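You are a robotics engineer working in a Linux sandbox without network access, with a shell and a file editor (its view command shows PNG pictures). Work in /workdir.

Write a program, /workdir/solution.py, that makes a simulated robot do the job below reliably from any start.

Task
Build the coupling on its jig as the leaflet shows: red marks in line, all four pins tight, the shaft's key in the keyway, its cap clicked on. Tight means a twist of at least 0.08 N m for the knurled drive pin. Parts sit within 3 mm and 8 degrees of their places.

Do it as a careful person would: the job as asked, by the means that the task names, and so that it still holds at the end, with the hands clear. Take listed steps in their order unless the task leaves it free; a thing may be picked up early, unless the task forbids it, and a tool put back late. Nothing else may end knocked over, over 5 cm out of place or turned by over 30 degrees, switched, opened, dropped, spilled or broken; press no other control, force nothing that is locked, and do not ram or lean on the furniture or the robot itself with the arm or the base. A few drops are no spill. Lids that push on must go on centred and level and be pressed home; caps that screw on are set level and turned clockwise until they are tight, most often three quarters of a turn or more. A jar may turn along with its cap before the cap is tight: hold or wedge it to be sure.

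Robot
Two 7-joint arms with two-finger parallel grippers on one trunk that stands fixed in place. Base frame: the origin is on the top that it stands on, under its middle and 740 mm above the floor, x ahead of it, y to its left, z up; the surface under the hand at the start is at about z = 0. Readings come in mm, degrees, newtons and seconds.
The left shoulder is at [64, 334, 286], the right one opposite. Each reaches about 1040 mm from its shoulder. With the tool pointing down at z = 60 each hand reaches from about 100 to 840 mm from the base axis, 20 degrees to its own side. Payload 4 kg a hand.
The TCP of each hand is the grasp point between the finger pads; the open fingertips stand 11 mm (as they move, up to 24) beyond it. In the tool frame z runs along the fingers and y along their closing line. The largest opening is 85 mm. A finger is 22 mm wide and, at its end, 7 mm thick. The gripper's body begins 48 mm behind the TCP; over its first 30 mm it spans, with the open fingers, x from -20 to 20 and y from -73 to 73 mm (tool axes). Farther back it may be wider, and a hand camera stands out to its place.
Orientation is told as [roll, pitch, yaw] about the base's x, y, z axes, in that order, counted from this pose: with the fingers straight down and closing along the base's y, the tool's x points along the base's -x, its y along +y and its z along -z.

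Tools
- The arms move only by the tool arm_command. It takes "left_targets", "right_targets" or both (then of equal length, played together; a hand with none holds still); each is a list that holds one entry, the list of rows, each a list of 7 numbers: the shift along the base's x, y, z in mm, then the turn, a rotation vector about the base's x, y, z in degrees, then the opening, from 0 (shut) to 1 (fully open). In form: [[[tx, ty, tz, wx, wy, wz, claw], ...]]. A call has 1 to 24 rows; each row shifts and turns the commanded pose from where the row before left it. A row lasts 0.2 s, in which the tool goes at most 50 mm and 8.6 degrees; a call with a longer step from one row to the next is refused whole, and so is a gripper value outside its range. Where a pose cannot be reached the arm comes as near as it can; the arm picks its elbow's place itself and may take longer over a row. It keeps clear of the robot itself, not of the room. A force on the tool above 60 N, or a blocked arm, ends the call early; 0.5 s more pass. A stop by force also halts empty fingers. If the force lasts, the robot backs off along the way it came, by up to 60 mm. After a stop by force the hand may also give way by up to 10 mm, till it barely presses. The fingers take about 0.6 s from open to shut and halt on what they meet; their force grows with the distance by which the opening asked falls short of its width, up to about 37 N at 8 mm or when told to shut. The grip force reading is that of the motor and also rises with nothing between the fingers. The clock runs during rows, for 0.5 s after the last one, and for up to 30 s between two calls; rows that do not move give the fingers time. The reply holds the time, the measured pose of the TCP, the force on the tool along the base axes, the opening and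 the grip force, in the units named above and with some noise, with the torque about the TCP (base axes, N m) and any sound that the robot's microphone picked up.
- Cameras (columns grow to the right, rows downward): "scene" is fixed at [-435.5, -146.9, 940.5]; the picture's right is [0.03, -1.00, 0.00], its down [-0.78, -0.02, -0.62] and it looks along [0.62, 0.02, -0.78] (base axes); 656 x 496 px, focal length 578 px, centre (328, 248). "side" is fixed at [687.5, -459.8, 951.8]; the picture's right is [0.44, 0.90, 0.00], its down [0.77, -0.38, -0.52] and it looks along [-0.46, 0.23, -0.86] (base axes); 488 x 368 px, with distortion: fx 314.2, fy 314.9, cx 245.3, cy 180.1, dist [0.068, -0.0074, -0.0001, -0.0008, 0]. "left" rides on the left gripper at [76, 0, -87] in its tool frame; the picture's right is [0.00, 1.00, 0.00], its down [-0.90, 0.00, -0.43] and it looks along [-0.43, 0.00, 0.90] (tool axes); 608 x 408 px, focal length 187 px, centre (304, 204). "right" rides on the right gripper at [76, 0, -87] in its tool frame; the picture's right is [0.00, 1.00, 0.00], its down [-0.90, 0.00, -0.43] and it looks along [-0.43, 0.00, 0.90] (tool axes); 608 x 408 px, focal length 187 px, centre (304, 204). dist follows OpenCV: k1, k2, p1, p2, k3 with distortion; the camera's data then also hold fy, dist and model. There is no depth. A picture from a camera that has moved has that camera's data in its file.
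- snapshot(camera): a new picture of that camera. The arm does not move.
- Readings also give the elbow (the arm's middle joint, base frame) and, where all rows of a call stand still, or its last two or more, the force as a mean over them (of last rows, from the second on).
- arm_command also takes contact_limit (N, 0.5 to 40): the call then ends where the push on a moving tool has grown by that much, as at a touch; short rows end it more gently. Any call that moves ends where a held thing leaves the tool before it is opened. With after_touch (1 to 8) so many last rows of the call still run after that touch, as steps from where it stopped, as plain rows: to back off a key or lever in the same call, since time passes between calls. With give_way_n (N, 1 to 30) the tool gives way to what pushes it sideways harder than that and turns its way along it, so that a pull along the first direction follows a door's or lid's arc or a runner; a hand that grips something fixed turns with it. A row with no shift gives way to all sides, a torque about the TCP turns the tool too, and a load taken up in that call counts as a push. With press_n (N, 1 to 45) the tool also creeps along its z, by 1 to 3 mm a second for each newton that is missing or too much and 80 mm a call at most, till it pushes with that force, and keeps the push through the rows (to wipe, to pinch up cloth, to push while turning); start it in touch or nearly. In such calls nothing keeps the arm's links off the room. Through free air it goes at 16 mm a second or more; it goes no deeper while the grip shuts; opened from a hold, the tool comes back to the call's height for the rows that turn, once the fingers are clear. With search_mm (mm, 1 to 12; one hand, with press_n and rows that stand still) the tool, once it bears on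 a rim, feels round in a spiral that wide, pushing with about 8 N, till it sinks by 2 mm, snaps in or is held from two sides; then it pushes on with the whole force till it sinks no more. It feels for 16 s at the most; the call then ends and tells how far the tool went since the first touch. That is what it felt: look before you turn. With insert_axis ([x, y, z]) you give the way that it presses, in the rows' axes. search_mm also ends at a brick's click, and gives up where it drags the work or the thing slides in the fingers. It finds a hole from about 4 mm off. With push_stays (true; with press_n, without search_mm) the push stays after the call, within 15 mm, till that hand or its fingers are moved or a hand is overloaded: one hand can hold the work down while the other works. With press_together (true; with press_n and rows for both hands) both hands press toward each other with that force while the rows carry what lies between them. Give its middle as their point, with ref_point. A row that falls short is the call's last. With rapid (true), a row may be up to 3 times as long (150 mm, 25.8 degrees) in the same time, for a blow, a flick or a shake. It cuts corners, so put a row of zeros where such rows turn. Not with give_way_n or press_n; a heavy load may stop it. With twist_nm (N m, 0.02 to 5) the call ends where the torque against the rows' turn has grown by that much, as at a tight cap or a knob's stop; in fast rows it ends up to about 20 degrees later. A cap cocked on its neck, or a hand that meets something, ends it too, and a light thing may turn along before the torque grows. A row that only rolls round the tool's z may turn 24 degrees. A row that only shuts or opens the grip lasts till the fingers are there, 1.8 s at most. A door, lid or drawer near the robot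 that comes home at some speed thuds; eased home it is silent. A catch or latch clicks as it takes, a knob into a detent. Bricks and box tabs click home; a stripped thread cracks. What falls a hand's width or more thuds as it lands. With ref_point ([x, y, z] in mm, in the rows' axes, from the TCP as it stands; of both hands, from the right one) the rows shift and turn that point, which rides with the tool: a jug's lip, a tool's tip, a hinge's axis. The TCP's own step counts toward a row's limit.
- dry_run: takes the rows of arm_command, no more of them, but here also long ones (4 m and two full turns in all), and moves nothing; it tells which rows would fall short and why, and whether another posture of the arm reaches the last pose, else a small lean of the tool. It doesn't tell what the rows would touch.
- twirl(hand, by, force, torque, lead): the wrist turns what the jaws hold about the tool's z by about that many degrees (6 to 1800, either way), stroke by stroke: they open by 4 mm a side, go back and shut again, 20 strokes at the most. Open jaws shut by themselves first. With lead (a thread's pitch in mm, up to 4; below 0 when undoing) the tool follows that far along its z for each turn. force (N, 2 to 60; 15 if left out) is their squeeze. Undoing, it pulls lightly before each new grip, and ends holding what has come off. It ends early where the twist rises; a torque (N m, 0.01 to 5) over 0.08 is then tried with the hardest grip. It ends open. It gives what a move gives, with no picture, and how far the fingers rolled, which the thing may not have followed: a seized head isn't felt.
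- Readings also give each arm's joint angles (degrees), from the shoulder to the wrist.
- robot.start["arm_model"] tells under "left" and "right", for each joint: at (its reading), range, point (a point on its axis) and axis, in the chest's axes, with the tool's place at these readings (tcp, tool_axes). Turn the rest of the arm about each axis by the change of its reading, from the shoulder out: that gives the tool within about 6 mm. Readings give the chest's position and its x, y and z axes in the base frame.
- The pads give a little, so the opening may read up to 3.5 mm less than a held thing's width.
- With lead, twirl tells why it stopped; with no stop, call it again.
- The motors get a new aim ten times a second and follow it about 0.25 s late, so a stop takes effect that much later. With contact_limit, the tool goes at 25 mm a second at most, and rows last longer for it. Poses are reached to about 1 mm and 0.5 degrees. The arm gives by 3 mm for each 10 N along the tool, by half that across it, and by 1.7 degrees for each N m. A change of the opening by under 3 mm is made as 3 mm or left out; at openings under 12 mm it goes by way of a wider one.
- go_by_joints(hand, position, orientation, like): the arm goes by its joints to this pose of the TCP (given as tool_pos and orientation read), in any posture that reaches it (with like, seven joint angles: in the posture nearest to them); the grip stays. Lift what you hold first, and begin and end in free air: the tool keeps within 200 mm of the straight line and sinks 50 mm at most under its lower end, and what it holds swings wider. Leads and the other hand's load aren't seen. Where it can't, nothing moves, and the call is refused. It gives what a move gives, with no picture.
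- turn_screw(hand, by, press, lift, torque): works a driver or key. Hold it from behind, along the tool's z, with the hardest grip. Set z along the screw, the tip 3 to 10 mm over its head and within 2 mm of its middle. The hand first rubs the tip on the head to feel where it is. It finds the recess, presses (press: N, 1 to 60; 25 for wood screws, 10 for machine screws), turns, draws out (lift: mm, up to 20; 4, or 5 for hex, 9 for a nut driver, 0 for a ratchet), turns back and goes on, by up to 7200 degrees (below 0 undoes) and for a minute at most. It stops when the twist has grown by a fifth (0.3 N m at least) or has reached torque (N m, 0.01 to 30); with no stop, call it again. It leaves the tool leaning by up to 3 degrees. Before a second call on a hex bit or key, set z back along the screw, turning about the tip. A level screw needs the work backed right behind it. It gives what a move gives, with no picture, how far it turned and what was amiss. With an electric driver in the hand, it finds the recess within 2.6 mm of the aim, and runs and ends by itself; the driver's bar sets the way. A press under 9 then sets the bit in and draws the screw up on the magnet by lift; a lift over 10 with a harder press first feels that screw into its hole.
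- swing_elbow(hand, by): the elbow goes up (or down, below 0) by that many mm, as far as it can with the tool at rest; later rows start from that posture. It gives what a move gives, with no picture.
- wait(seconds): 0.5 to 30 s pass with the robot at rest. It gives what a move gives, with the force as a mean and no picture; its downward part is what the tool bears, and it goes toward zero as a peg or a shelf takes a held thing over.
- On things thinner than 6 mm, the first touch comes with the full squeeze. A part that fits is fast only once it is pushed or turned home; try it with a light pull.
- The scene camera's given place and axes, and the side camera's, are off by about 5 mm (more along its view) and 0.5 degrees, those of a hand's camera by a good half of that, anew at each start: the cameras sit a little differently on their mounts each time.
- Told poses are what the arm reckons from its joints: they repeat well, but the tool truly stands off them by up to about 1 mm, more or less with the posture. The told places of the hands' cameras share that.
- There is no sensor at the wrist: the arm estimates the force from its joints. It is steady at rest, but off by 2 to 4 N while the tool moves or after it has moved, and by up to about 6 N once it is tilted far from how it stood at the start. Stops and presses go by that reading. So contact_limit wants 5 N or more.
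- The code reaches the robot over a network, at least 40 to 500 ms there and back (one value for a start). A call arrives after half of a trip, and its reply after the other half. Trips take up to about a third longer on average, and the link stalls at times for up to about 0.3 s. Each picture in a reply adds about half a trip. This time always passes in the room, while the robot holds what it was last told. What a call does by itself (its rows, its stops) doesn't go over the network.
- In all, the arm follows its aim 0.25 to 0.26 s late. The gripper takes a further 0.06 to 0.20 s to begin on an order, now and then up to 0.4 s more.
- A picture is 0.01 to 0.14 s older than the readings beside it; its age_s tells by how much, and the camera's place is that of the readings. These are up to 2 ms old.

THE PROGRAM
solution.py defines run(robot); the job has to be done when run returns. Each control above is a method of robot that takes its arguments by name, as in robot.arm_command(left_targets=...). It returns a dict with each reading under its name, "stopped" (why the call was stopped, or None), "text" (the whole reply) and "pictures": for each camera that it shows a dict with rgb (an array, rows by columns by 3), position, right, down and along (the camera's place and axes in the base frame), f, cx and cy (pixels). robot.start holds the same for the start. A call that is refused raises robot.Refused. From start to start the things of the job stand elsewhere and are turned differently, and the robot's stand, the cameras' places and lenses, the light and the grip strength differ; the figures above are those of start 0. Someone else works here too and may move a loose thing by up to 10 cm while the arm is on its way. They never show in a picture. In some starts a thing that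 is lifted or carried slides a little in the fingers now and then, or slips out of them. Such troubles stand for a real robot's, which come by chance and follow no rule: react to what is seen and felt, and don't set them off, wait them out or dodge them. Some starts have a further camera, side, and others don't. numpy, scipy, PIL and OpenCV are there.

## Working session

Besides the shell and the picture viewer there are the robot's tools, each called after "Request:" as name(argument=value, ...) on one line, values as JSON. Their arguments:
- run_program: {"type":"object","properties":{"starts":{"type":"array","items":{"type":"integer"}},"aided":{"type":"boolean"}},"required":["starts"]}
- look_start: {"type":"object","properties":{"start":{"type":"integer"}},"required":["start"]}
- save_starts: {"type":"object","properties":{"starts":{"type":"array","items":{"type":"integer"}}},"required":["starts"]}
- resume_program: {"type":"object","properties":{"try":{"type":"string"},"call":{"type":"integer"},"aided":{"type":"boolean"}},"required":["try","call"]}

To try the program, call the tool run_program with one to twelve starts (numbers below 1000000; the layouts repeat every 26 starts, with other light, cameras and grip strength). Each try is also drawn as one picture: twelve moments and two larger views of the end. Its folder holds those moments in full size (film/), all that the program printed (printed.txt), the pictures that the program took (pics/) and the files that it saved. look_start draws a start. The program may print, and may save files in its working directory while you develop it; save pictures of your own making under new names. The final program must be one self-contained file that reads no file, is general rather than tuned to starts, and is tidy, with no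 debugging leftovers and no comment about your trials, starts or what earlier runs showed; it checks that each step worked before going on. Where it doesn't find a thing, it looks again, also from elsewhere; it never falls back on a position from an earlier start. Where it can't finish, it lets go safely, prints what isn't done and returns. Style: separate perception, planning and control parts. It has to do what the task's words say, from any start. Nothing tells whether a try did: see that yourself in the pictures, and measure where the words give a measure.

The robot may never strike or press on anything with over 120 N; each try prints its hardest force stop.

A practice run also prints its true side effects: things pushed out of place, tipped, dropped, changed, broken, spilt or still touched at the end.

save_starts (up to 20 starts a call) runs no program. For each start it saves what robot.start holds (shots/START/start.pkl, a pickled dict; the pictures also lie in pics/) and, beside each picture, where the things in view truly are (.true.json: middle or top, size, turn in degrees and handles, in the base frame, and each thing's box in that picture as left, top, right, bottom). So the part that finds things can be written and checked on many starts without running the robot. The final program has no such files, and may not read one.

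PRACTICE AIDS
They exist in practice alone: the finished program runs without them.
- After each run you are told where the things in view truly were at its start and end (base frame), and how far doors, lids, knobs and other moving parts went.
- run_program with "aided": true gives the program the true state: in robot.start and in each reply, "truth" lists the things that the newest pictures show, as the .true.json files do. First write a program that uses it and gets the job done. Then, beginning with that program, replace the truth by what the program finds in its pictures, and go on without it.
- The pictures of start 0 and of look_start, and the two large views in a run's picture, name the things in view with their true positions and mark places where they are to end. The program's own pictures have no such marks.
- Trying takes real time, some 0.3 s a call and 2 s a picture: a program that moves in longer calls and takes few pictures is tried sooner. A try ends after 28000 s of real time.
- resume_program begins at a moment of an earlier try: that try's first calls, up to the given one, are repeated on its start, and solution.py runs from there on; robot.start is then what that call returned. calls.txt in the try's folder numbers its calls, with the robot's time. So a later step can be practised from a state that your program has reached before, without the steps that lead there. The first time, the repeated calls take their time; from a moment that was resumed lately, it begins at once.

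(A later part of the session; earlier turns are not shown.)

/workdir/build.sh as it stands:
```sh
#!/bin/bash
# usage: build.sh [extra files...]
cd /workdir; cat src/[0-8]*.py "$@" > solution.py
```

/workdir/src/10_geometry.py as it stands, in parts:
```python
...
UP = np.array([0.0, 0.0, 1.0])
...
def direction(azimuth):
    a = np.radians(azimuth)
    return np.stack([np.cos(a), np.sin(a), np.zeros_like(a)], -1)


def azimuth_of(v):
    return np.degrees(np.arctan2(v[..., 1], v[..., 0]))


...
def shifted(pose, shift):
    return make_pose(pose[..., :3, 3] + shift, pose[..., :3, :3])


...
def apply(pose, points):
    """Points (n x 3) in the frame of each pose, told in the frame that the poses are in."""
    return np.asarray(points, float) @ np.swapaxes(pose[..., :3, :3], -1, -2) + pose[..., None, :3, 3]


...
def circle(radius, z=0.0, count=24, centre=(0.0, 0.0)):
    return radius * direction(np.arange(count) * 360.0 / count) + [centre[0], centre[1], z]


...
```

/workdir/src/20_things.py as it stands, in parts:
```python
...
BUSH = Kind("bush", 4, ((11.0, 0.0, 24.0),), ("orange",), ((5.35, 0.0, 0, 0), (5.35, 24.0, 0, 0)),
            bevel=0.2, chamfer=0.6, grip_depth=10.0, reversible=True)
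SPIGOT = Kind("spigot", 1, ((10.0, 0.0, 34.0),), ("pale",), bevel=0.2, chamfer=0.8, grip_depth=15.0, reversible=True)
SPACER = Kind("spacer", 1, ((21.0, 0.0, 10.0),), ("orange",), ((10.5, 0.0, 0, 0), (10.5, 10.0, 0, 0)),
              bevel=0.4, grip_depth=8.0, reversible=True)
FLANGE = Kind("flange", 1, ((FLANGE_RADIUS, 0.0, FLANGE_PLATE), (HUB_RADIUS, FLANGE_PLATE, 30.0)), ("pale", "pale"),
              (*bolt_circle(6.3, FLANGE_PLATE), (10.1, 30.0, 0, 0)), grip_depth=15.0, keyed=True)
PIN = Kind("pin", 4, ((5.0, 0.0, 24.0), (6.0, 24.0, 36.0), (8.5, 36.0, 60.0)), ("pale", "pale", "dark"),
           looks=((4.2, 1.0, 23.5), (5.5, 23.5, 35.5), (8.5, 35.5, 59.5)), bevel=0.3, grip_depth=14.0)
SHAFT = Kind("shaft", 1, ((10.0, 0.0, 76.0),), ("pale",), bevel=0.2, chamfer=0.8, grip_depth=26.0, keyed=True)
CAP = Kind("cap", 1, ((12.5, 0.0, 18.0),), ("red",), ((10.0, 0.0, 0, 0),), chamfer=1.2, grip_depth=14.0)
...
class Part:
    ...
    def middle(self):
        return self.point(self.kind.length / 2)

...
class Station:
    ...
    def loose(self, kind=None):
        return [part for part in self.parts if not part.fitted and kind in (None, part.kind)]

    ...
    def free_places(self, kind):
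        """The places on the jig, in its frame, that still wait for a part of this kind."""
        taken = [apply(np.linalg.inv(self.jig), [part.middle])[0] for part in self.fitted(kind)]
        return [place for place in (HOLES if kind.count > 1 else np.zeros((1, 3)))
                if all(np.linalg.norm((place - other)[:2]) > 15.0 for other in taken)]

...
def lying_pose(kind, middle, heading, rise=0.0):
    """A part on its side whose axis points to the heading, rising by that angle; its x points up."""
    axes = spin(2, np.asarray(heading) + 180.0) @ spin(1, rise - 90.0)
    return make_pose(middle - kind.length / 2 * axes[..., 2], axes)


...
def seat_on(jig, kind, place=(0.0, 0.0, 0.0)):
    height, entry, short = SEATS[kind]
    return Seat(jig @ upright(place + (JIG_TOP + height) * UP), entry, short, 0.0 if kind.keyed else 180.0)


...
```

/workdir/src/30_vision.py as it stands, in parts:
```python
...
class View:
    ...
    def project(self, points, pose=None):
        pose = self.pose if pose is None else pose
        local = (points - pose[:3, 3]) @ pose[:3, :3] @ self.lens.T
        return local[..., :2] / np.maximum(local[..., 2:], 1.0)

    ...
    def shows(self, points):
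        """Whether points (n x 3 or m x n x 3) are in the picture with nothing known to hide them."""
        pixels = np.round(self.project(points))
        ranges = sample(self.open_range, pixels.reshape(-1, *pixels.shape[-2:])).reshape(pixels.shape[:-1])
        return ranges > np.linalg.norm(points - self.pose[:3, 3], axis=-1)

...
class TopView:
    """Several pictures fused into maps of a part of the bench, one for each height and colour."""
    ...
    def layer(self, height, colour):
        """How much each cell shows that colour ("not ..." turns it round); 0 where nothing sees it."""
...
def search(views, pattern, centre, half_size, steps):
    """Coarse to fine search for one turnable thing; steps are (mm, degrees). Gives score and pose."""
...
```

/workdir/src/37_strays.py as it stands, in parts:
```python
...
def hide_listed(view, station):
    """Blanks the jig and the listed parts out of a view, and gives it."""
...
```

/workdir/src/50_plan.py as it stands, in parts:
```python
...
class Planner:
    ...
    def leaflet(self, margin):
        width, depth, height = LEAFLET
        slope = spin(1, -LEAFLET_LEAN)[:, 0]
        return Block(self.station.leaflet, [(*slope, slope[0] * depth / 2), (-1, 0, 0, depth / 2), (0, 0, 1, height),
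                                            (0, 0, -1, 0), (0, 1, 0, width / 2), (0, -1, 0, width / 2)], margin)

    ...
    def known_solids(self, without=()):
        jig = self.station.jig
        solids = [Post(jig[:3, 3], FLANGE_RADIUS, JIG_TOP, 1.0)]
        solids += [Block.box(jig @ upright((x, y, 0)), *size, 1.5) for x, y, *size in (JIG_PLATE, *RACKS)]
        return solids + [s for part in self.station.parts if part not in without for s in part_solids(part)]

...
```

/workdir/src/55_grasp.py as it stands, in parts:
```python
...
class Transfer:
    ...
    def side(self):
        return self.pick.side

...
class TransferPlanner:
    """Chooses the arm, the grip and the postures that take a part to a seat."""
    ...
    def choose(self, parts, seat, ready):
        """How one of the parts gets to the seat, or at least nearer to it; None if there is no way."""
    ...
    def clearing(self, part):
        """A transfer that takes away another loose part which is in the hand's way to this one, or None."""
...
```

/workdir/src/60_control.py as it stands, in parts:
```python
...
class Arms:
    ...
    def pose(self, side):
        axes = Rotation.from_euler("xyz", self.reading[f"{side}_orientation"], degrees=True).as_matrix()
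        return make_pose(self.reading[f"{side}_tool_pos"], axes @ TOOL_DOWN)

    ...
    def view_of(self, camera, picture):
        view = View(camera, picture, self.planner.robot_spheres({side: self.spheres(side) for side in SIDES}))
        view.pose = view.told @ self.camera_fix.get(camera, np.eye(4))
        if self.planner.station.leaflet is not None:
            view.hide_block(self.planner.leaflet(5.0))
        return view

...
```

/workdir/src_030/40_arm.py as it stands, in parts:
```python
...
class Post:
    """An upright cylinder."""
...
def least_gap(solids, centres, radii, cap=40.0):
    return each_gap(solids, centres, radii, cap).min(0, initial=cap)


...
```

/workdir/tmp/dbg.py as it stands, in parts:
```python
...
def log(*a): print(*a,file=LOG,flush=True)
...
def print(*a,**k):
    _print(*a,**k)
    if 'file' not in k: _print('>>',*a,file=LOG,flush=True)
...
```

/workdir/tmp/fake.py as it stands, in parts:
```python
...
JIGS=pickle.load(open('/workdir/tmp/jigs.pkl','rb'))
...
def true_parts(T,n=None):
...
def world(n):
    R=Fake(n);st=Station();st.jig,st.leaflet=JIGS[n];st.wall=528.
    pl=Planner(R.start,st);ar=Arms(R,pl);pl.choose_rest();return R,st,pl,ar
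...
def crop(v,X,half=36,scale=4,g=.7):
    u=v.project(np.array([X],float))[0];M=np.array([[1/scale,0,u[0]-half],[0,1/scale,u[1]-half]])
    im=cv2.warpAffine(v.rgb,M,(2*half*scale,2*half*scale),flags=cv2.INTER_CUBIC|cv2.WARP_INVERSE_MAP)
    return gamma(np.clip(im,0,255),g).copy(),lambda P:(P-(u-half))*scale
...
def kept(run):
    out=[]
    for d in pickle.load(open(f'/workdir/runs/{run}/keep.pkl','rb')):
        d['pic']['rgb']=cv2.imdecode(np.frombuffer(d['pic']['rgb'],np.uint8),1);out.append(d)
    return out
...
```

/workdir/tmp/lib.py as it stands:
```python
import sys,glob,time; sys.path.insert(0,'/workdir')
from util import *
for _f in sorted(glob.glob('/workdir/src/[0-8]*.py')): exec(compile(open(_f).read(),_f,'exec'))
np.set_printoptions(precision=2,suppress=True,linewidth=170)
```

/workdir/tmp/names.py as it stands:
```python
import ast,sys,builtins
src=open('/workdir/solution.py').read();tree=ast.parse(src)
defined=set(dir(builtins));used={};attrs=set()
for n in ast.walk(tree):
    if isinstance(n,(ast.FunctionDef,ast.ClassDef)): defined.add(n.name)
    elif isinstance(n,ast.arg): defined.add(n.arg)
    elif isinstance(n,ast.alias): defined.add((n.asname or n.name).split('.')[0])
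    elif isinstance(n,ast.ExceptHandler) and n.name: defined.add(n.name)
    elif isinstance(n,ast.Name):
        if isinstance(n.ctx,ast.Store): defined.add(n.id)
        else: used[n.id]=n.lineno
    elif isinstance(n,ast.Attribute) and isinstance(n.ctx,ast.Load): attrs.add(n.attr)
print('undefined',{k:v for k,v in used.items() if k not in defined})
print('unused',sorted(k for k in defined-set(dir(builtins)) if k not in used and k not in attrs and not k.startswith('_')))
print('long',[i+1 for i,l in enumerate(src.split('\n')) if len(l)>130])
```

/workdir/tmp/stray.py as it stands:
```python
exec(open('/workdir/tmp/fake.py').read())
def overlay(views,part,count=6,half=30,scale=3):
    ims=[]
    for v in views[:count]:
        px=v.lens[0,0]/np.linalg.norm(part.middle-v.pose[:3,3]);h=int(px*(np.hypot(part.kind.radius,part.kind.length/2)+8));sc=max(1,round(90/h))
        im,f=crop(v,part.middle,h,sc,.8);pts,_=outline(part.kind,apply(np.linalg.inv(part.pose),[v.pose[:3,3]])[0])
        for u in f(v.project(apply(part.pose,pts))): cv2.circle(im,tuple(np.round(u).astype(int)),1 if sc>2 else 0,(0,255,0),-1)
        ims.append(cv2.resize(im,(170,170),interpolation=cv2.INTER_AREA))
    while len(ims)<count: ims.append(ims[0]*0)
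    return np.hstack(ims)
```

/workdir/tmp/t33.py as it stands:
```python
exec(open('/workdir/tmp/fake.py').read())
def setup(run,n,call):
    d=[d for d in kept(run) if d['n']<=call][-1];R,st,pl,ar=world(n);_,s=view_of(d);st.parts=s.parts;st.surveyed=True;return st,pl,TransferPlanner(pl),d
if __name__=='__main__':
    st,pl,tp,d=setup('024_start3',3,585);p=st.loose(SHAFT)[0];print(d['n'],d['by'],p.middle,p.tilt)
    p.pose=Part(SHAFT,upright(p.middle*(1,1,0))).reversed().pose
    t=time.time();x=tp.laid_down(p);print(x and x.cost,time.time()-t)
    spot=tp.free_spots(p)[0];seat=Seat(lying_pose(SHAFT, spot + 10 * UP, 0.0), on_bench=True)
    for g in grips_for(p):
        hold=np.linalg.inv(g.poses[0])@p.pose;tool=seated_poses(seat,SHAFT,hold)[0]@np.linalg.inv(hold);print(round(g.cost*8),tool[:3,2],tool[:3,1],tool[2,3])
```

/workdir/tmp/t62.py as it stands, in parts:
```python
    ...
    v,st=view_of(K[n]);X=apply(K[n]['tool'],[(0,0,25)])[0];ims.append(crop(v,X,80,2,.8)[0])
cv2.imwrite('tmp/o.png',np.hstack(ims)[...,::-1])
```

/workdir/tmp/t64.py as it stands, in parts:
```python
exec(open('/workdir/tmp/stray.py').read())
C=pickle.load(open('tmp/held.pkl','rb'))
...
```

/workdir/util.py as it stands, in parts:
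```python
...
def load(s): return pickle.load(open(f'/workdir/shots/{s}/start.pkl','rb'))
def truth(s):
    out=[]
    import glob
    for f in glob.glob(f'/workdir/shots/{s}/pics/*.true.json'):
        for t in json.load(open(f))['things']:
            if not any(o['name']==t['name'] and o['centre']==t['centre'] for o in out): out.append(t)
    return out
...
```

```bash
cd /workdir && cat tmp/t37.py; grep -h -A12 "held thing left" runs/03[0-3]*/log.txt | grep -c "stray"; python3 - <<'E'
import re,glob,numpy as np
for f in sorted(glob.glob('/workdir/runs/03[0-3]*/log.txt')):
    L=open(f).read().split('\n');kind=None
    for i,l in enumerate(L):
        if l.startswith('TRANSFER'): kind=l.split()[1]
        if 'held thing left' in l and not l.startswith('>>'):
            p=np.array(eval(re.search(r'\[[-0-9., ]+\]',l).group(0)));q=None
            for m in L[i:]:
                if m.startswith('>> The'): break
                if m.strip().startswith('stray'): q=m
            e=np.array(list(map(float,re.search(r'sure \S+ \[([^\]]+)\]',q).group(1).split()))) if q else None
            print(f.split('/')[3],kind,p,'->',e,'' if e is None else round(np.linalg.norm((e-p)[:2])),m[3:])
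E
```

```text
__name__='x';exec(open('/workdir/tmp/t33.py').read())
st,pl,tp,d=setup('024_start3',3,591);keep=[p for p in st.parts if p.fitted]
rng=np.random.default_rng(1)
for kind in (CAP,BUSH,SPIGOT,SHAFT,PIN):
  for mode in ('lying','lying','inverted'):
    if mode=='inverted' and kind.reversible: continue
    st.parts=[p for p in keep if kind in (SHAFT,CAP) or p.kind is BUSH and kind is not BUSH or kind is PIN and p.kind is not PIN]
    c=apply(st.jig,[(rng.uniform(100,180),rng.uniform(-100,100),0)])[0]
    p=Part(kind,lying_pose(kind,c+kind.radius*UP,rng.uniform(0,360))) if mode=='lying' else Part(kind,upright(c)).reversed()
    st.parts.append(p);seat=seat_on(st.jig,kind,HOLES[0] if kind.count>1 else np.zeros(3));out=[]
    for _ in range(4):
        t=time.time();x=tp.choose([p],seat,lambda p:p.at_rest)
        if not x: out.append(None);break
        out.append((round(float(x.cost),1),x.side[0],round(Part(kind,x.end).tilt),round(time.time()-t)));p.pose=x.end
        if not x.seat.on_bench: break
    print(kind.name,mode,c.round(),out,flush=True)
0
030_start29 flange [228.1  83.   58.4] -> [227.8  83.2  15. ] 0 The flange was found again.
030_start29 shaft [ 403.6 -149.8   90.6] -> [ 366.  -142.    10.4] 38 The shaft was found again.
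030_start29 shaft [306.  -77.6  95.2] -> [308.5 -61.5  48.7] 16 The shaft was found again.
030_start33 pin [277.3 -23.   52. ] -> [259.8 -25.3   8.7] 18 The pin was found again.
030_start43 spacer [230.  221.8 112.1] -> [239.9 232.3   5.2] 14 The spacer was found again.
030_start43 pin [ 254.7 -162.4   46.7] -> [ 238.4 -187.6    9.6] 30 The pin was found again.
031_start54 bush [298.8 -73.5  57.5] -> [ 277.3 -118.7   12.6] 50 The bush was found again.
031_start54 bush [39.2 89.3 60.6] -> [ 53.7 108.5  12.3] 24 The bush was found again.
031_start73 flange [118.4 165.8  63.9] -> [ 95.6 160.2  15. ] 23 The flange was found again.
031_start73 shaft [ 321.1 -150.6  161.9] -> [276.3 -68.   10.7] 94 The shaft was found again.
031_start73 shaft [223.7 -27.4  84.4] -> [180.4   4.4  10.3] 54 The shaft was found again.
031_start73 shaft [184.7 115.5  83.1] -> [211.5  62.   10.2] 60 The shaft was found again.
032_start53 spigot [189.5 -33.8  66. ] -> [157.8 -18.8  11.5] 35 The spigot was found again.
032_start53 spigot [342.5  19.5  63.5] -> [362.3  -3.9  12. ] 31 The spigot was found again.
032_start53 spigot [338.  -40.9  63.6] -> [317.5 -48.8  10.6] 22 The spigot was found again.
032_start55 pin [192.4 -57.3  46.4] -> [173.3 -57.8   9.5] 19 The pin was found again.
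032_start65 bush [ 261.1 -105.7   59.5] -> [ 247.8 -115.2   12.5] 16 The bush was found again.
032_start65 bush [309.1  -3.3  61.4] -> [314.8   6.7  12.4] 12 The bush was found again.
032_start65 bush [252.4 -59.   57.9] -> [252.1 -64.8  12.1] 6 The bush was found again.
033_start56 bush [ 224.3 -117.5   56.9] -> [ 188.8 -109.7   12.8] 36 The bush was found again.
033_start56 pin [ 263.6 -351.    81.6] -> [ 253.9 -391.3    8.3] 41 The pin was found again.
033_start64 pin [ 222.2 -361.3   73.4] -> [ 192.3 -347.9    9.9] 33 The pin was found again.
033_start67 bush [ 235.9 -456.3   53.3] -> [ 211.2 -288.6   12.5] 170 The bush was found again.
```

```bash
cd /workdir && cat > tmp/mc.py <<'E'
exec(open('/workdir/tmp/fake.py').read())
import re
TJ={}
for r in sorted(glob.glob('runs/0[23]*_start*')):
    S=sorted(glob.glob(r+'/state_*.pkl'),key=lambda f:int(re.findall(r'state_(\d+)',f)[0]))
    if len(S)>2:
        s=pickle.load(open(S[2],'rb'))
        if s['station'][0] is not None: TJ[int(r.split('start')[1])%26]=s['station'][0]
for n in TJ:
    if n in JIGS: JIGS[n]=(TJ[n],JIGS[n][1])
ORDER=[BUSH]*4+[SPIGOT,SPACER,FLANGE]+[PIN]*4+[SHAFT,CAP]
def scene(seed):
    rng=np.random.default_rng(seed);n=rng.choice(sorted(JIGS));k=rng.choice([0,1,2,3,4,4,7,8,9,10,11,11,12])
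    R,st,pl,ar=world(n);st.parts=true_parts(truth(n),n);st.surveyed=True;tp=TransferPlanner(pl);pl.joints=dict(pl.rest)
    st.parts=[p for p in st.parts if p.at_rest]
    for kind in ORDER[:k]:
        L=st.loose(kind);p=L[rng.integers(len(L))] if L else None
        if p is None: p=Part(kind,np.eye(4));st.parts.append(p)
        p.pose,p.fitted=seat_on(st.jig,kind,st.free_places(kind)[0]).pose,True
    kind=ORDER[k];L=st.loose(kind)
    if not L: return None
    part=L[rng.integers(len(L))];st.parts=[p for p in st.parts if p.kind is not kind or p.fitted or p is part or 1]
    S=pl.known_solids([part])+[pl.leaflet(0.)]+[Post(m.base,47,330,0) for m in pl.models.values()]+[Post((0,0),52,50,0)]
    def gap(P):
        c=apply(P,np.vstack([circle(r,z,12) for r,a,b in kind.profile for z in np.linspace(a,b,4)]));return least_gap(S,c[None],np.zeros(len(c)))[0]+1.5
    home=part.middle*(1,1,0)
    for _ in range(100):
        c=home+rng.random()*(st.jig[:3,3]-home)+rng.normal(0,35,3)*(1,1,0);h=rng.uniform(0,360);P=lying_pose(kind,c+kind.radius*UP,h)
        if gap(P)>0: break
    stop='free'
    for _ in range(int(rng.exponential(35))):
        Q=shifted(P,direction(np.float64(h+90)))
        if gap(Q)<=0: stop='contact';break
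        P=Q
    part.pose=P;return n,k,st,pl,tp,part,stop
def chain(st,tp,part):
    kind=part.kind;seat=seat_on(st.jig,kind,st.free_places(kind)[0]);out=''
    for _ in range(6):
        x=tp.choose([part],seat,lambda p:p.at_rest) or tp.clearing(part)
        if not x: return out+'NONE'
        out+=x.side[0] if x.part is part else 'C';x.part.pose=x.end
        if not x.seat.on_bench: return out
    return out+'LOOP'
if __name__=='__main__':
    for seed in range(int(sys.argv[1]),int(sys.argv[2])):
        t=time.time();s=scene(seed)
        if not s: continue
        n,k,st,pl,tp,part,stop=s;j=apply(np.linalg.inv(st.jig),[part.middle])[0][:2].round()
        print(seed,'layout',n,part.kind.name,stop,part.middle[:2].round(),'jig',j,chain(st,tp,part),'%.0fs'%(time.time()-t),flush=True)
E
cp -r src tmp/src_mc; (python3 tmp/mc.py 0 150 > tmp/mc_a.txt 2>&1 &) ; (python3 tmp/mc.py 150 300 > tmp/mc_b.txt 2>&1 &) ; sleep 60; cat tmp/mc_a.txt tmp/mc_b.txt; ./build.sh && python3 tmp/names.py; ./build.sh tmp/dbg.py
```

```text
0 layout 22 pin contact [ 77. 160.] jig [73. 20.] NONE 5s
1 layout 11 pin contact [292. 237.] jig [-93.  -8.] rl 4s
2 layout 21 bush free [ 514. -401.] jig [-79. 278.] rl 10s
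3 layout 21 bush free [ 320. -128.] jig [-136.  -53.] ll 5s
4 layout 18 cap contact [ 502. -113.] jig [-225.   15.] NONE 7s
5 layout 16 shaft free [ 211. -128.] jig [  -9. -180.] ll 3s
6 layout 11 pin contact [185. -19.] jig [ 15. 248.] rr 4s
8 layout 17 spigot free [ 76. 120.] jig [124.  11.] rrr 5s
9 layout 10 shaft free [166. -51.] jig [ -31. -167.] lrl 5s
10 layout 20 cap contact [269. 173.] jig [-19. -92.] rrr 8s
150 layout 13 bush free [ 383. -348.] jig [25. 97.] rrl 21s
151 layout 18 pin free [ 471. -264.] jig [-97. 101.] r 0s
152 layout 17 bush free [196.  21.] jig [  3. 109.] rr 4s
153 layout 17 cap free [75. 98.] jig [125.  33.] rlr 5s
154 layout 7 pin free [ 387. -424.] jig [-137.  204.] rr 5s
155 layout 2 spigot free [ 92. 195.] jig [108. -65.] rr 5s
156 layout 25 bush free [ 470. -260.] jig [-100.   95.] rl 6s
157 layout 0 bush free [ 184. -268.] jig [109.  -0.] lrl 7s
158 layout 10 cap free [  1. -78.] jig [ 105. -263.] NONE 5s
undefined {}
unused []
long []
```

Request:
run_program(starts=[69,70,72,74,75,76])

```text
start 69: the program ran to its end; ended at 2424 s after 697 calls; force stops 0; side effects: none; picture: runs/034_start69/film.png
truly, at the start (base frame, mm): buffer bush middle [337.0, 54.0, 12.0], turned 156.0 degrees; buffer bush middle [200.0, 249.0, 12.0], turned -93.0 degrees; buffer bush middle [295.0, -159.0, 12.0], turned -61.0 degrees; buffer bush middle [269.0, -109.0, 12.0], turned 51.0 degrees; centring spigot middle [-4.0, 113.0, 17.0], turned 136.0 degrees; bronze spacer middle [296.0, 300.0, 5.0], turned -149.0 degrees; coupling flange middle [398.0, 472.0, 15.0], turned -27.0 degrees; keyed shaft middle [290.0, 206.0, 38.0], turned 16.0 degrees; shaft cap middle [57.0, 71.0, 9.0], turned -49.0 degrees; knurled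 drive pin middle [80.0, -139.0, 9.0], turned 126.0 degrees; knurled drive pin middle [122.0, 142.0, 13.0], turned -176.0 degrees; knurled drive pin middle [239.0, -186.0, 9.0], turned -124.0 degrees; knurled drive pin middle [234.0, -275.0, 9.0], turned -5.0 degrees; leaflet middle [491.0, 141.0, 133.0], turned -85.0 degrees; buffer box middle [600.0, 590.0, 26.0], turned -82.0 degrees; coupling carton middle [590.0, -390.0, 65.0], turned -93.0 degrees
truly, at the end (base frame, mm): buffer bush middle [169.0, 99.0, 58.0], turned 165.0 degrees; buffer bush middle [231.0, 99.0, 58.0], turned -43.0 degrees; buffer bush middle [231.0, 161.0, 58.0], turned 104.0 degrees; centring spigot middle [200.0, 130.0, 63.0], turned 62.0 degrees; bronze spacer middle [200.0, 130.0, 67.0], turned -90.0 degrees; coupling flange middle [200.0, 130.0, 87.0], turned -90.0 degrees; keyed shaft middle [199.0, 130.0, 118.0], turned -90.0 degrees; shaft cap middle [201.0, 131.0, 150.0], turned -17.0 degrees; knurled drive pin middle [231.0, 161.0, 80.0], turned -16.0 degrees; knurled drive pin middle [169.0, 161.0, 80.0], turned 144.0 degrees; knurled drive pin middle [169.0, 99.0, 80.0], turned -88.0 degrees; knurled drive pin middle [231.0, 99.0, 80.0], turned -64.0 degrees
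put in pin 3: the pin is not where it was
The pin was found again.
The coupling is built.

start 70: the program ran to its end; ended at 3168 s after 1215 calls; force stops 0; side effects: none; picture: runs/034_start70/film.png
truly, at the start (base frame, mm): buffer bush middle [458.0, -288.0, 12.0], turned -13.0 degrees; buffer bush middle [648.0, -336.0, 12.0], turned 90.0 degrees; buffer bush middle [457.0, -556.0, 12.0], turned -119.0 degrees; buffer bush middle [562.0, -408.0, 12.0], turned 26.0 degrees; centring spigot middle [121.0, -378.0, 17.0], turned 82.0 degrees; bronze spacer middle [235.0, -369.0, 5.0], turned 159.0 degrees; coupling flange middle [244.0, -37.0, 15.0], turned -29.0 degrees; keyed shaft middle [457.0, -222.0, 38.0], turned -85.0 degrees; shaft cap middle [378.0, -135.0, 9.0], turned -158.0 degrees; knurled drive pin middle [334.0, -530.0, 9.0], turned -125.0 degrees; knurled drive pin middle [446.0, -366.0, 9.0], turned 144.0 degrees; knurled drive pin middle [532.0, -316.0, 9.0], turned -7.0 degrees; knurled drive pin middle [302.0, -347.0, 9.0], turned -56.0 degrees; leaflet middle [574.0, -28.0, 133.0], turned -30.0 degrees
truly, at the end (base frame, mm): buffer bush middle [332.0, -306.0, 58.0], turned 20.0 degrees; buffer bush middle [288.0, -261.0, 58.0], turned -120.0 degrees; buffer bush middle [333.0, -217.0, 58.0], turned 31.0 degrees; buffer bush middle [376.0, -262.0, 58.0], turned 99.0 degrees; centring spigot middle [84.0, -446.0, 17.0], turned 82.0 degrees; bronze spacer middle [235.0, -369.0, 5.0], turned 159.0 degrees; coupling flange middle [244.0, -37.0, 15.0], turned -29.0 degrees; keyed shaft middle [457.0, -222.0, 38.0], turned -85.0 degrees; shaft cap middle [378.0, -135.0, 9.0], turned -158.0 degrees; knurled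 drive pin middle [334.0, -530.0, 9.0], turned -125.0 degrees; knurled drive pin middle [446.0, -366.0, 9.0], turned 144.0 degrees; knurled drive pin middle [532.0, -316.0, 9.0], turned -7.0 degrees; knurled drive pin middle [302.0, -347.0, 9.0], turned -56.0 degrees; buffer box middle [290.0, 346.0, 26.0], turned -37.0 degrees
put in the spigot: the hand did not get hold of the spigot
put in the spigot: the spigot is not where it was
The spigot was not found.
put in the spigot: no spigot is in sight
The spigot was not found.
put in the spigot: no spigot is in sight
The spigot was not found.
put in the spigot: no spigot is in sight
The spigot was not found.
put in the spigot: no spigot is in sight
The spigot was not found.
put in the spigot: no spigot is in sight
The spigot was not found.
put in the spigot: no spigot is in sight
The spigot was not found.
put in the spigot: no spigot is in sight
The spigot was not found.
put in the spigot: no spigot is in sight
Not done: put in the spigot; put on the spacer; put on the flange, red marks in line; put in pin 1; put in pin 2; put in pin 3; put in pin 4; tighten pin 1; tighten pin 2; tighten pin 3; tighten pin 4; put in the shaft, key in the keyway; click on the cap

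start 72: the program ran to its end; ended at 2269 s after 719 calls; force stops 0; side effects: none; picture: runs/034_start72/film.png
truly, at the start (base frame, mm): buffer bush middle [361.0, 39.0, 12.0], turned 14.0 degrees; buffer bush middle [324.0, 107.0, 12.0], turned -85.0 degrees; buffer bush middle [370.0, 182.0, 12.0], turned 15.0 degrees; buffer bush middle [210.0, -295.0, 12.0], turned 19.0 degrees; centring spigot middle [308.0, 306.0, 17.0], turned -163.0 degrees; bronze spacer middle [118.0, 213.0, 5.0], turned -74.0 degrees; coupling flange middle [200.0, 497.0, 15.0], turned -177.0 degrees; keyed shaft middle [119.0, 382.0, 38.0], turned -115.0 degrees; shaft cap middle [283.0, 213.0, 9.0], turned 109.0 degrees; knurled drive pin middle [287.0, -339.0, 9.0], turned -118.0 degrees; knurled drive pin middle [232.0, -224.0, 9.0], turned 38.0 degrees; knurled drive pin middle [143.0, -189.0, 9.0], turned 134.0 degrees; knurled drive pin middle [135.0, 31.0, 9.0], turned 163.0 degrees; leaflet middle [555.0, 4.0, 133.0], turned -95.0 degrees
truly, at the end (base frame, mm): buffer bush middle [219.0, 49.0, 58.0], turned 45.0 degrees; buffer bush middle [281.0, 112.0, 58.0], turned -75.0 degrees; buffer bush middle [282.0, 49.0, 58.0], turned -45.0 degrees; buffer bush middle [219.0, 111.0, 58.0], turned -15.0 degrees; centring spigot middle [250.0, 80.0, 63.0], turned 165.0 degrees; coupling flange middle [250.0, 80.0, 87.0], turned -90.0 degrees; keyed shaft middle [249.0, 81.0, 118.0], turned -90.0 degrees; shaft cap middle [250.0, 81.0, 150.0], turned 151.0 degrees; knurled drive pin middle [219.0, 49.0, 80.0], turned -101.0 degrees; knurled drive pin middle [281.0, 112.0, 80.0], turned -53.0 degrees; knurled drive pin middle [219.0, 111.0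, 80.0], turned 146.0 degrees; knurled drive pin middle [281.0, 50.0, 80.0], turned -105.0 degrees
put in bush 4: the hand did not get hold of the bush
The coupling is built.

start 74: the program ran to its end; ended at 3310 s after 1051 calls; force stops 0; side effects: none; picture: runs/034_start74/film.png
truly, at the start (base frame, mm): buffer bush middle [159.0, 39.0, 12.0], turned 16.0 degrees; buffer bush middle [117.0, 71.0, 12.0], turned 180.0 degrees; buffer bush middle [221.0, -36.0, 12.0], turned 141.0 degrees; buffer bush middle [164.0, -19.0, 12.0], turned -102.0 degrees; centring spigot middle [400.0, 420.0, 17.0], turned -9.0 degrees; bronze spacer middle [331.0, 454.0, 5.0], turned -110.0 degrees; coupling flange middle [66.0, 541.0, 15.0], turned 15.0 degrees; keyed shaft middle [25.0, 244.0, 38.0], turned -144.0 degrees; shaft cap middle [277.0, 248.0, 9.0], turned -29.0 degrees; knurled drive pin middle [159.0, -78.0, 9.0], turned 16.0 degrees; knurled drive pin middle [182.0, 273.0, 14.0], turned 86.0 degrees; knurled drive pin middle [228.0, 18.0, 9.0], turned -26.0 degrees; knurled drive pin middle [17.0, 148.0, 9.0], turned -109.0 degrees; leaflet middle [462.0, 131.0, 133.0], turned -75.0 degrees; buffer box middle [550.0, 640.0, 26.0], turned -82.0 degrees
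truly, at the end (base frame, mm): buffer bush middle [119.0, 149.0, 58.0], turned 17.0 degrees; buffer bush middle [118.0, 211.0, 58.0], turned 105.0 degrees; buffer bush middle [181.0, 149.0, 58.0], turned 164.0 degrees; buffer bush middle [181.0, 212.0, 58.0], turned -165.0 degrees; centring spigot middle [150.0, 180.0, 63.0], turned -158.0 degrees; bronze spacer middle [150.0, 180.0, 67.0], turned 82.0 degrees; coupling flange middle [150.0, 180.0, 87.0], turned -90.0 degrees; keyed shaft middle [148.0, 181.0, 118.0], turned -90.0 degrees; shaft cap middle [150.0, 181.0, 150.0], turned 14.0 degrees; knurled drive pin middle [181.0, 212.0, 80.0], turned 51.0 degrees; knurled drive pin middle [119.0, 149.0, 80.0], turned -13.0 degrees; knurled drive pin middle [181.0, 149.0, 80.0], turned -47.0 degrees; knurled drive pin middle [118.0, 211.0, 80.0], turned -149.0 degrees
The pin was found again.
The pin was found again.
put on the flange, red marks in line: the left arm was stopped on its way: stopped (left hand): the held thing left the tool; the commanded pose is now the measured one
The flange was found again.
put in the shaft, key in the keyway: the shaft slipped in the fingers
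The shaft was found again.
put in the shaft, key in the keyway: the left arm was stopped on its way: stopped (left hand): the held thing left the tool; the commanded pose is now the measured one
The shaft was found again.
put in the shaft, key in the keyway: the right arm was stopped on its way: stopped (right hand): the held thing left the tool; the commanded pose is now the measured one
The shaft was found again.
The coupling is built.

start 75: the program ran to its end; ended at 2108 s after 640 calls; force stops 0; side effects: none; picture: runs/034_start75/film.png
truly, at the start (base frame, mm): buffer bush middle [529.0, -290.0, 12.0], turned -70.0 degrees; buffer bush middle [268.0, -158.0, 12.0], turned 71.0 degrees; buffer bush middle [444.0, -208.0, 12.0], turned -101.0 degrees; buffer bush middle [487.0, -628.0, 12.0], turned -92.0 degrees; centring spigot middle [156.0, -266.0, 17.0], turned -97.0 degrees; bronze spacer middle [291.0, -100.0, 5.0], turned -56.0 degrees; coupling flange middle [105.0, 125.0, 15.0], turned 12.0 degrees; keyed shaft middle [395.0, -129.0, 38.0], turned 137.0 degrees; shaft cap middle [184.0, -339.0, 9.0], turned 153.0 degrees; knurled drive pin middle [530.0, -427.0, 9.0], turned 8.0 degrees; knurled drive pin middle [333.0, -132.0, 9.0], turned 43.0 degrees; knurled drive pin middle [389.0, -330.0, 14.0], turned -28.0 degrees; knurled drive pin middle [469.0, -351.0, 9.0], turned -70.0 degrees; leaflet middle [525.0, -41.0, 133.0], turned -39.0 degrees
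truly, at the end (base frame, mm): buffer bush middle [332.0, -218.0, 58.0], turned 0.0 degrees; buffer bush middle [376.0, -262.0, 58.0], turned 0.0 degrees; buffer bush middle [332.0, -306.0, 58.0], turned -120.0 degrees; buffer bush middle [288.0, -262.0, 58.0], turned -151.0 degrees; centring spigot middle [332.0, -262.0, 63.0], turned -85.0 degrees; bronze spacer middle [332.0, -262.0, 67.0], turned -69.0 degrees; coupling flange middle [332.0, -262.0, 87.0], turned -45.0 degrees; keyed shaft middle [331.0, -263.0, 118.0], turned -45.0 degrees; shaft cap middle [332.0, -262.0, 150.0], turned -161.0 degrees; knurled drive pin middle [333.0, -306.0, 80.0], turned -48.0 degrees; knurled drive pin middle [288.0, -262.0, 80.0], turned 163.0 degrees; knurled drive pin middle [376.0, -262.0, 80.0], turned 5.0 degrees; knurled drive pin middle [332.0, -218.0, 80.0], turned 123.0 degrees; buffer box middle [290.0, 346.0, 26.0], turned -37.0 degrees
The coupling is built.

start 76: the program ran to its end; ended at 3079 s after 942 calls; force stops 0; side effects: none; picture: runs/034_start76/film.png
truly, at the start (base frame, mm): buffer bush middle [34.0, 94.0, 12.0], turned -161.0 degrees; buffer bush middle [134.0, 355.0, 12.0], turned 133.0 degrees; buffer bush middle [139.0, -97.0, 12.0], turned -163.0 degrees; buffer bush middle [237.0, -177.0, 12.0], turned -37.0 degrees; centring spigot middle [353.0, 246.0, 17.0], turned 39.0 degrees; bronze spacer middle [170.0, 496.0, 5.0], turned -32.0 degrees; coupling flange middle [148.0, 647.0, 15.0], turned 123.0 degrees; keyed shaft middle [419.0, 131.0, 38.0], turned 70.0 degrees; shaft cap middle [112.0, 247.0, 9.0], turned 102.0 degrees; knurled drive pin middle [215.0, 268.0, 14.0], turned 124.0 degrees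; knurled drive pin middle [273.0, 271.0, 14.0], turned 80.0 degrees; knurled drive pin middle [403.0, -98.0, 9.0], turned -37.0 degrees; knurled drive pin middle [262.0, 21.0, 9.0], turned 86.0 degrees; leaflet middle [582.0, 201.0, 133.0], turned -86.0 degrees; buffer box middle [650.0, 640.0, 26.0], turned -82.0 degrees
truly, at the end (base frame, mm): buffer bush middle [281.0, 211.0, 58.0], turned 135.0 degrees; buffer bush middle [219.0, 211.0, 58.0], turned 132.0 degrees; buffer bush middle [219.0, 149.0, 58.0], turned 166.0 degrees; buffer bush middle [282.0, 149.0, 58.0], turned 75.0 degrees; centring spigot middle [250.0, 180.0, 63.0], turned 97.0 degrees; bronze spacer middle [250.0, 180.0, 67.0], turned -93.0 degrees; coupling flange middle [250.0, 180.0, 87.0], turned -90.0 degrees; keyed shaft middle [249.0, 180.0, 118.0], turned -92.0 degrees; shaft cap middle [250.0, 180.0, 150.0], turned 11.0 degrees; knurled drive pin middle [281.0, 211.0, 80.0], turned 75.0 degrees; knurled drive pin middle [219.0, 211.0, 80.0], turned -31.0 degrees; knurled drive pin middle [219.0, 149.0, 80.0], turned -106.0 degrees; knurled drive pin middle [281.0, 149.0, 80.0], turned -33.0 degrees
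The pin was not found.
put in bush 4: the hand did not get hold of the bush
put in bush 4: the right arm was stopped on its way: stopped (right hand): the held thing left the tool; the commanded pose is now the measured one
The bush was found again.
put in pin 4: no pin is in sight
The pin was found again.
The coupling is built.
```

```bash
cd /workdir; sed -n '/STEP put in the spigot/,$p' runs/034_start70/log.txt | grep -v look_from | cut -c1-190 | awk '/go_by/{if(!/stopped/ && !hold) next} /TRANSFER/{hold=1} /^>>/{hold=0} {print}' | head -48; cat tmp/mc_a.txt tmp/mc_b.txt | wc -l;  grep -h "NONE\|LOOP" tmp/mc_a.txt tmp/mc_b.txt
```

```text
STEP put in the spigot after call 158
TRANSFER spigot [ 121.5 -379.3   17. ] right stage -38 -38 20.0 40.0 8.7 [-38.1  33.    0.  131.2   0.4  53.8   0.2] [ 71.6  48.7 -27.  105.6  68.6  64.8  29. ]
   159 412.9 set_opening arm_c r  [332.8, -290.3, 176.3] [0.3, -1.3, -1.0] 40.0 
   160 417.0 <genexpr> go_by r  [157.4, -407.3, 92.4] [1.9, -0.2, 0.5] 40.0 
   161 look right confirm
     refine spigot 0.47 no truth
   162 418.5 move arm_c r  [143.2, -394.4, 68.7] [0.9, -0.3, 1.5] 40.0 
   163 420.8 move arm_c r {'contact_limit': 7.0} [128.4, -383.2, 45.0] [0.0, 0.9, -0.7] 40.0 
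   164 422.1 set_opening arm_c r  [128.4, -383.2, 45.0] [-0.1, 0.7, -0.6] 0.0 
   165 423.5 set_opening arm_c r  [128.4, -383.2, 45.0] [0.1, 1.0, -0.7] 40.0 
   166 425.2 move arm_c r  [158.6, -406.2, 92.3] [-1.8, 1.4, -0.5] 40.0 
>> put in the spigot: the hand did not get hold of the spigot
TRANSFER spigot [ 122.1 -378.4   17. ] right stage -45 -45 20.0 40.0 11.1 [-37.8  41.9   0.  124.1   0.3  59.    0.1] [ 77.6  53.6 -25.1 104.6  71.7  70.5  21.9]
   167 432.5 set_opening arm_c r  [158.5, -406.1, 92.2] [-1.7, 1.3, -0.5] 40.0 
   168 433.6 <genexpr> go_by r  [169.3, -415.3, 74.4] [-1.2, -0.4, 0.8] 40.0 
   169 look right confirm
     refine spigot 0.10 no truth
     refine spigot 0.16 no truth
     refine spigot 0.15 no truth
>> put in the spigot: the spigot is not where it was
     spots [array([ 303.6, -352.9,    0. ]), array([ 246.6, -250.9,    0. ]), array([ 339.6, -343.9,    0. ])]
     stray spigot at [ 303.6 -352.9   26. ] [182, 184, 187, 190] sure 0.12 [ 313.6 -352.5   10.5] no truth 3s
     refine spigot 0.17 no truth
     stray spigot at [ 246.6 -250.9   26. ] [195, 198, 201, 203] sure 0.06 [ 267.5 -250.1   51.8] no truth 3s
     refine spigot 0.19 no truth
     stray spigot at [ 339.6 -343.9   26. ] [208, 211, 214, 217] sure 0.17 [ 313.9 -353.7    8.4] no truth 4s
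     refine spigot 0.21 no truth
     spots [array([222.6, 331.1,   0. ]), array([282.6, 277.1,   0. ]), array([ 921.6, -361.9,    0. ])]
     spots [array([225.6, 334.1,   0. ]), array([ 309.6, -358.9,    0. ]), array([252.6, 307.1,   0. ])]
>> The spigot was not found.
>> put in the spigot: no spigot is in sight
     seat spigot 0.24 False no truth
     spots [array([ 250.3, -251.1,    0. ]), array([ 340.3, -341.1,    0. ]), array([ 307.3, -359.1,    0. ])]
     stray spigot at [ 250.3 -251.1   26. ] [298, 301, 304, 306] sure 0.04 [ 264.3 -258.9   46. ] no truth 7s
     refine spigot 0.22 no truth
     stray spigot at [ 340.3 -341.1   26. ] [311, 314, 317, 320] sure 0.14 [ 313.6 -353.4    9.2] no truth 1s
     refine spigot 0.28 no truth
     stray spigot at [ 307.3 -359.1   26. ] [323, 325, 328, 331] sure 0.12 [ 313.9 -352.8    9.6] no truth 1s
     refine spigot 0.14 no truth
     stray spigot at [ 332.8 -261.6   70.3] [277, 279, 281, 283] sure 0.18 [ 348.3 -277.6   76.5] no truth 3s
     spots [array([223.3, 330.9,   0. ]), array([-70.7, 378.9,   0. ]), array([283.3, 276.9,   0. ])]
     stray spigot at [-70.7 378.9  26. ] [353, 355, 357, 359] sure 0.03 [-91.3 383.1   5.9] no truth 4s
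     refine spigot 0.09 no truth
     spots [array([223.3, 333.9,   0. ]), array([ 340.3, -341.1,    0. ]), array([283.3, 279.9,   0. ])]
>> The spigot was not found.
>> put in the spigot: no spigot is in sight
     seat spigot 0.22 False no truth
     spots [array([ 250.3, -251.1,    0. ]), array([ 340.3, -341.1,    0. ]), array([ 307.3, -359.1,    0. ])]
291
0 layout 22 pin contact [ 77. 160.] jig [73. 20.] NONE 5s
4 layout 18 cap contact [ 502. -113.] jig [-225.   15.] NONE 7s
29 layout 24 bush contact [173. 179.] jig [77.  1.] NONE 68s
49 layout 1 spigot free [89.  2.] jig [109.  77.] NONE 41s
50 layout 20 shaft contact [105. 297.] jig [ 146. -215.] NONE 28s
59 layout 20 pin free [117.  62.] jig [133.  20.] NONE 12s
82 layout 17 cap free [92. 44.] jig [108.  87.] NONE 10s
87 layout 15 pin contact [ 128. -136.] jig [ 71. -33.] CNONE 21s
89 layout 22 pin contact [122. -73.] jig [ 28. 254.] NONE 10s
95 layout 11 pin contact [116. 187.] jig [83. 42.] NONE 8s
105 layout 6 pin contact [156. 251.] jig [93. 29.] NONE 7s
119 layout 10 cap contact [  97. -154.] jig [  91. -142.] NONE 7s
120 layout 8 shaft contact [ 175. -243.] jig [75. 23.] NONE 12s
136 layout 25 bush free [439. -95.] jig [-193.  -44.] NONE 15s
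158 layout 10 cap free [  1. -78.] jig [ 105. -263.] NONE 5s
174 layout 8 shaft free [ 141. -247.] jig [108.  27.] NONE 43s
199 layout 10 pin contact [ 246. -292.] jig [82. 61.] NONE 29s
207 layout 2 bush free [42. 62.] jig [159.  67.] NONE 29s
255 layout 4 shaft contact [ 151. -256.] jig [99. 37.] NONE 13s
256 layout 11 pin free [49. 69.] jig [151. 161.] NONE 10s
259 layout 5 pin contact [ 624. -344.] jig [-150.  264.] NONE 8s
260 layout 24 cap free [112. 259.] jig [138. -80.] NONE 9s
264 layout 2 spigot contact [115. 264.] jig [  85. -134.] NONE 18s
282 layout 20 pin free [164.  43.] jig [85. 38.] NONE 9s
286 layout 7 spigot free [ 56. -42.] jig [ 194. -179.] NONE 18s
291 layout 1 bush contact [66. -3.] jig [132.  83.] NONE 14s
```

```bash
cd /workdir && cat > tmp/t66.py <<'E'
exec(open('/workdir/tmp/stray.py').read())
D=kept('034_start70');K={d['n']:d for d in D}
X=np.array([84,-446,34.]);ims=[]
for n in [n for n in K if 160<n<275]:
    v,st=view_of(K[n]);u=v.project(X[None])[0]
    if 0<u[0]<608 and 0<u[1]<408 and (X-v.pose[:3,3])@v.pose[:3,2]>0:
        sh=v.shows(X[None])[0];print(n,K[n]['cam'],v.pose[:3,3].round(),u.round(),sh)
        if len(ims)<16: im=crop(v,X,26,3)[0];cv2.putText(im,f'{n} {int(sh)}',(2,12),0,.45,(0,255,0));ims.append(im)
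while len(ims)%8: ims.append(ims[0]*0)
V=[hide_listed(*view_of(K[n])) for n in K if 169<n<181];print(len(V))
top=TopView(V,(121,-379,0),260,3.0)
M=np.hstack([cv2.resize(np.uint8(255*top.layer(h,'pale'))[::-1],(312,312)) for h in (12.,34.)]+[cv2.resize(np.uint8(255*top.layer(0.,'bench'))[::-1],(312,312))]*2)
cv2.imwrite('tmp/o.png',np.vstack([np.hstack(ims[i:i+8]) for i in range(0,len(ims),8)]+[np.dstack([M]*3)])[...,::-1])
print([(p.kind.name,p.middle.round(),round(azimuth_of(p.pose[:3,2]))) for p in st.loose(PIN)])
E
python3 tmp/t66.py
```

```text
161 right [ 247. -471.  115.] [393. 195.] True
169 right [ 260. -480.   84.] [393. 211.] True
171 right [ 329. -375.  295.] [341. 213.] True
173 right [ 168. -471.  315.] [321. 108.] True
175 right [  92. -489.  292.] [314. 189.] True
178 left [ 135. -246.  313.] [302.   3.] True
182 right [ 419. -380.  172.] [397. 292.] False
184 right [ 300. -280.  198.] [119. 271.] True
190 right [ 308. -425.  197.] [606.  85.] True
195 left [ 319. -249.  195.] [453. 312.] False
198 left [ 244. -178.  197.] [188. 328.] False
208 right [ 443. -399.  172.] [446. 288.] True
211 right [ 336. -271.  197.] [ 90. 278.] True
219 right [ 320. -475.  315.] [487.  88.] True
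221 right [ 525. -291.  315.] [534. 237.] True
223 right [335. -55. 315.] [345. 325.] True
225 right [ 716. -457.  314.] [357. 361.] False
227 right [ 523. -656.  315.] [481. 283.] True
231 left [ 93. 116. 314.] [ 54. 268.] False
233 left [  1. -74. 313.] [ 60. 223.] False
239 right [ 393. -565.  315.] [122. 204.] True
241 right [ 516. -415.  315.] [ 60. 207.] True
243 right [ 675. -281.  316.] [186. 344.] False
247 right [ 727. -651.  314.] [354. 370.] False
249 right [ 566. -813.  315.] [455. 331.] False
253 left [128. 208. 313.] [ 41. 401.] False
259 left [  33. -197.  313.] [143.  62.] False
271 left [ 346. -301.  314.] [522. 120.] True
273 left [ 504. -135.  314.] [497. 285.] True
4
[('pin', array([ 532., -315.,    8.]), 173), ('pin', array([ 446., -365.,    8.]), -37), ('pin', array([ 333., -529.,    8.]), -34), ('pin', array([ 602., -892.,    8.]), 75)]
```

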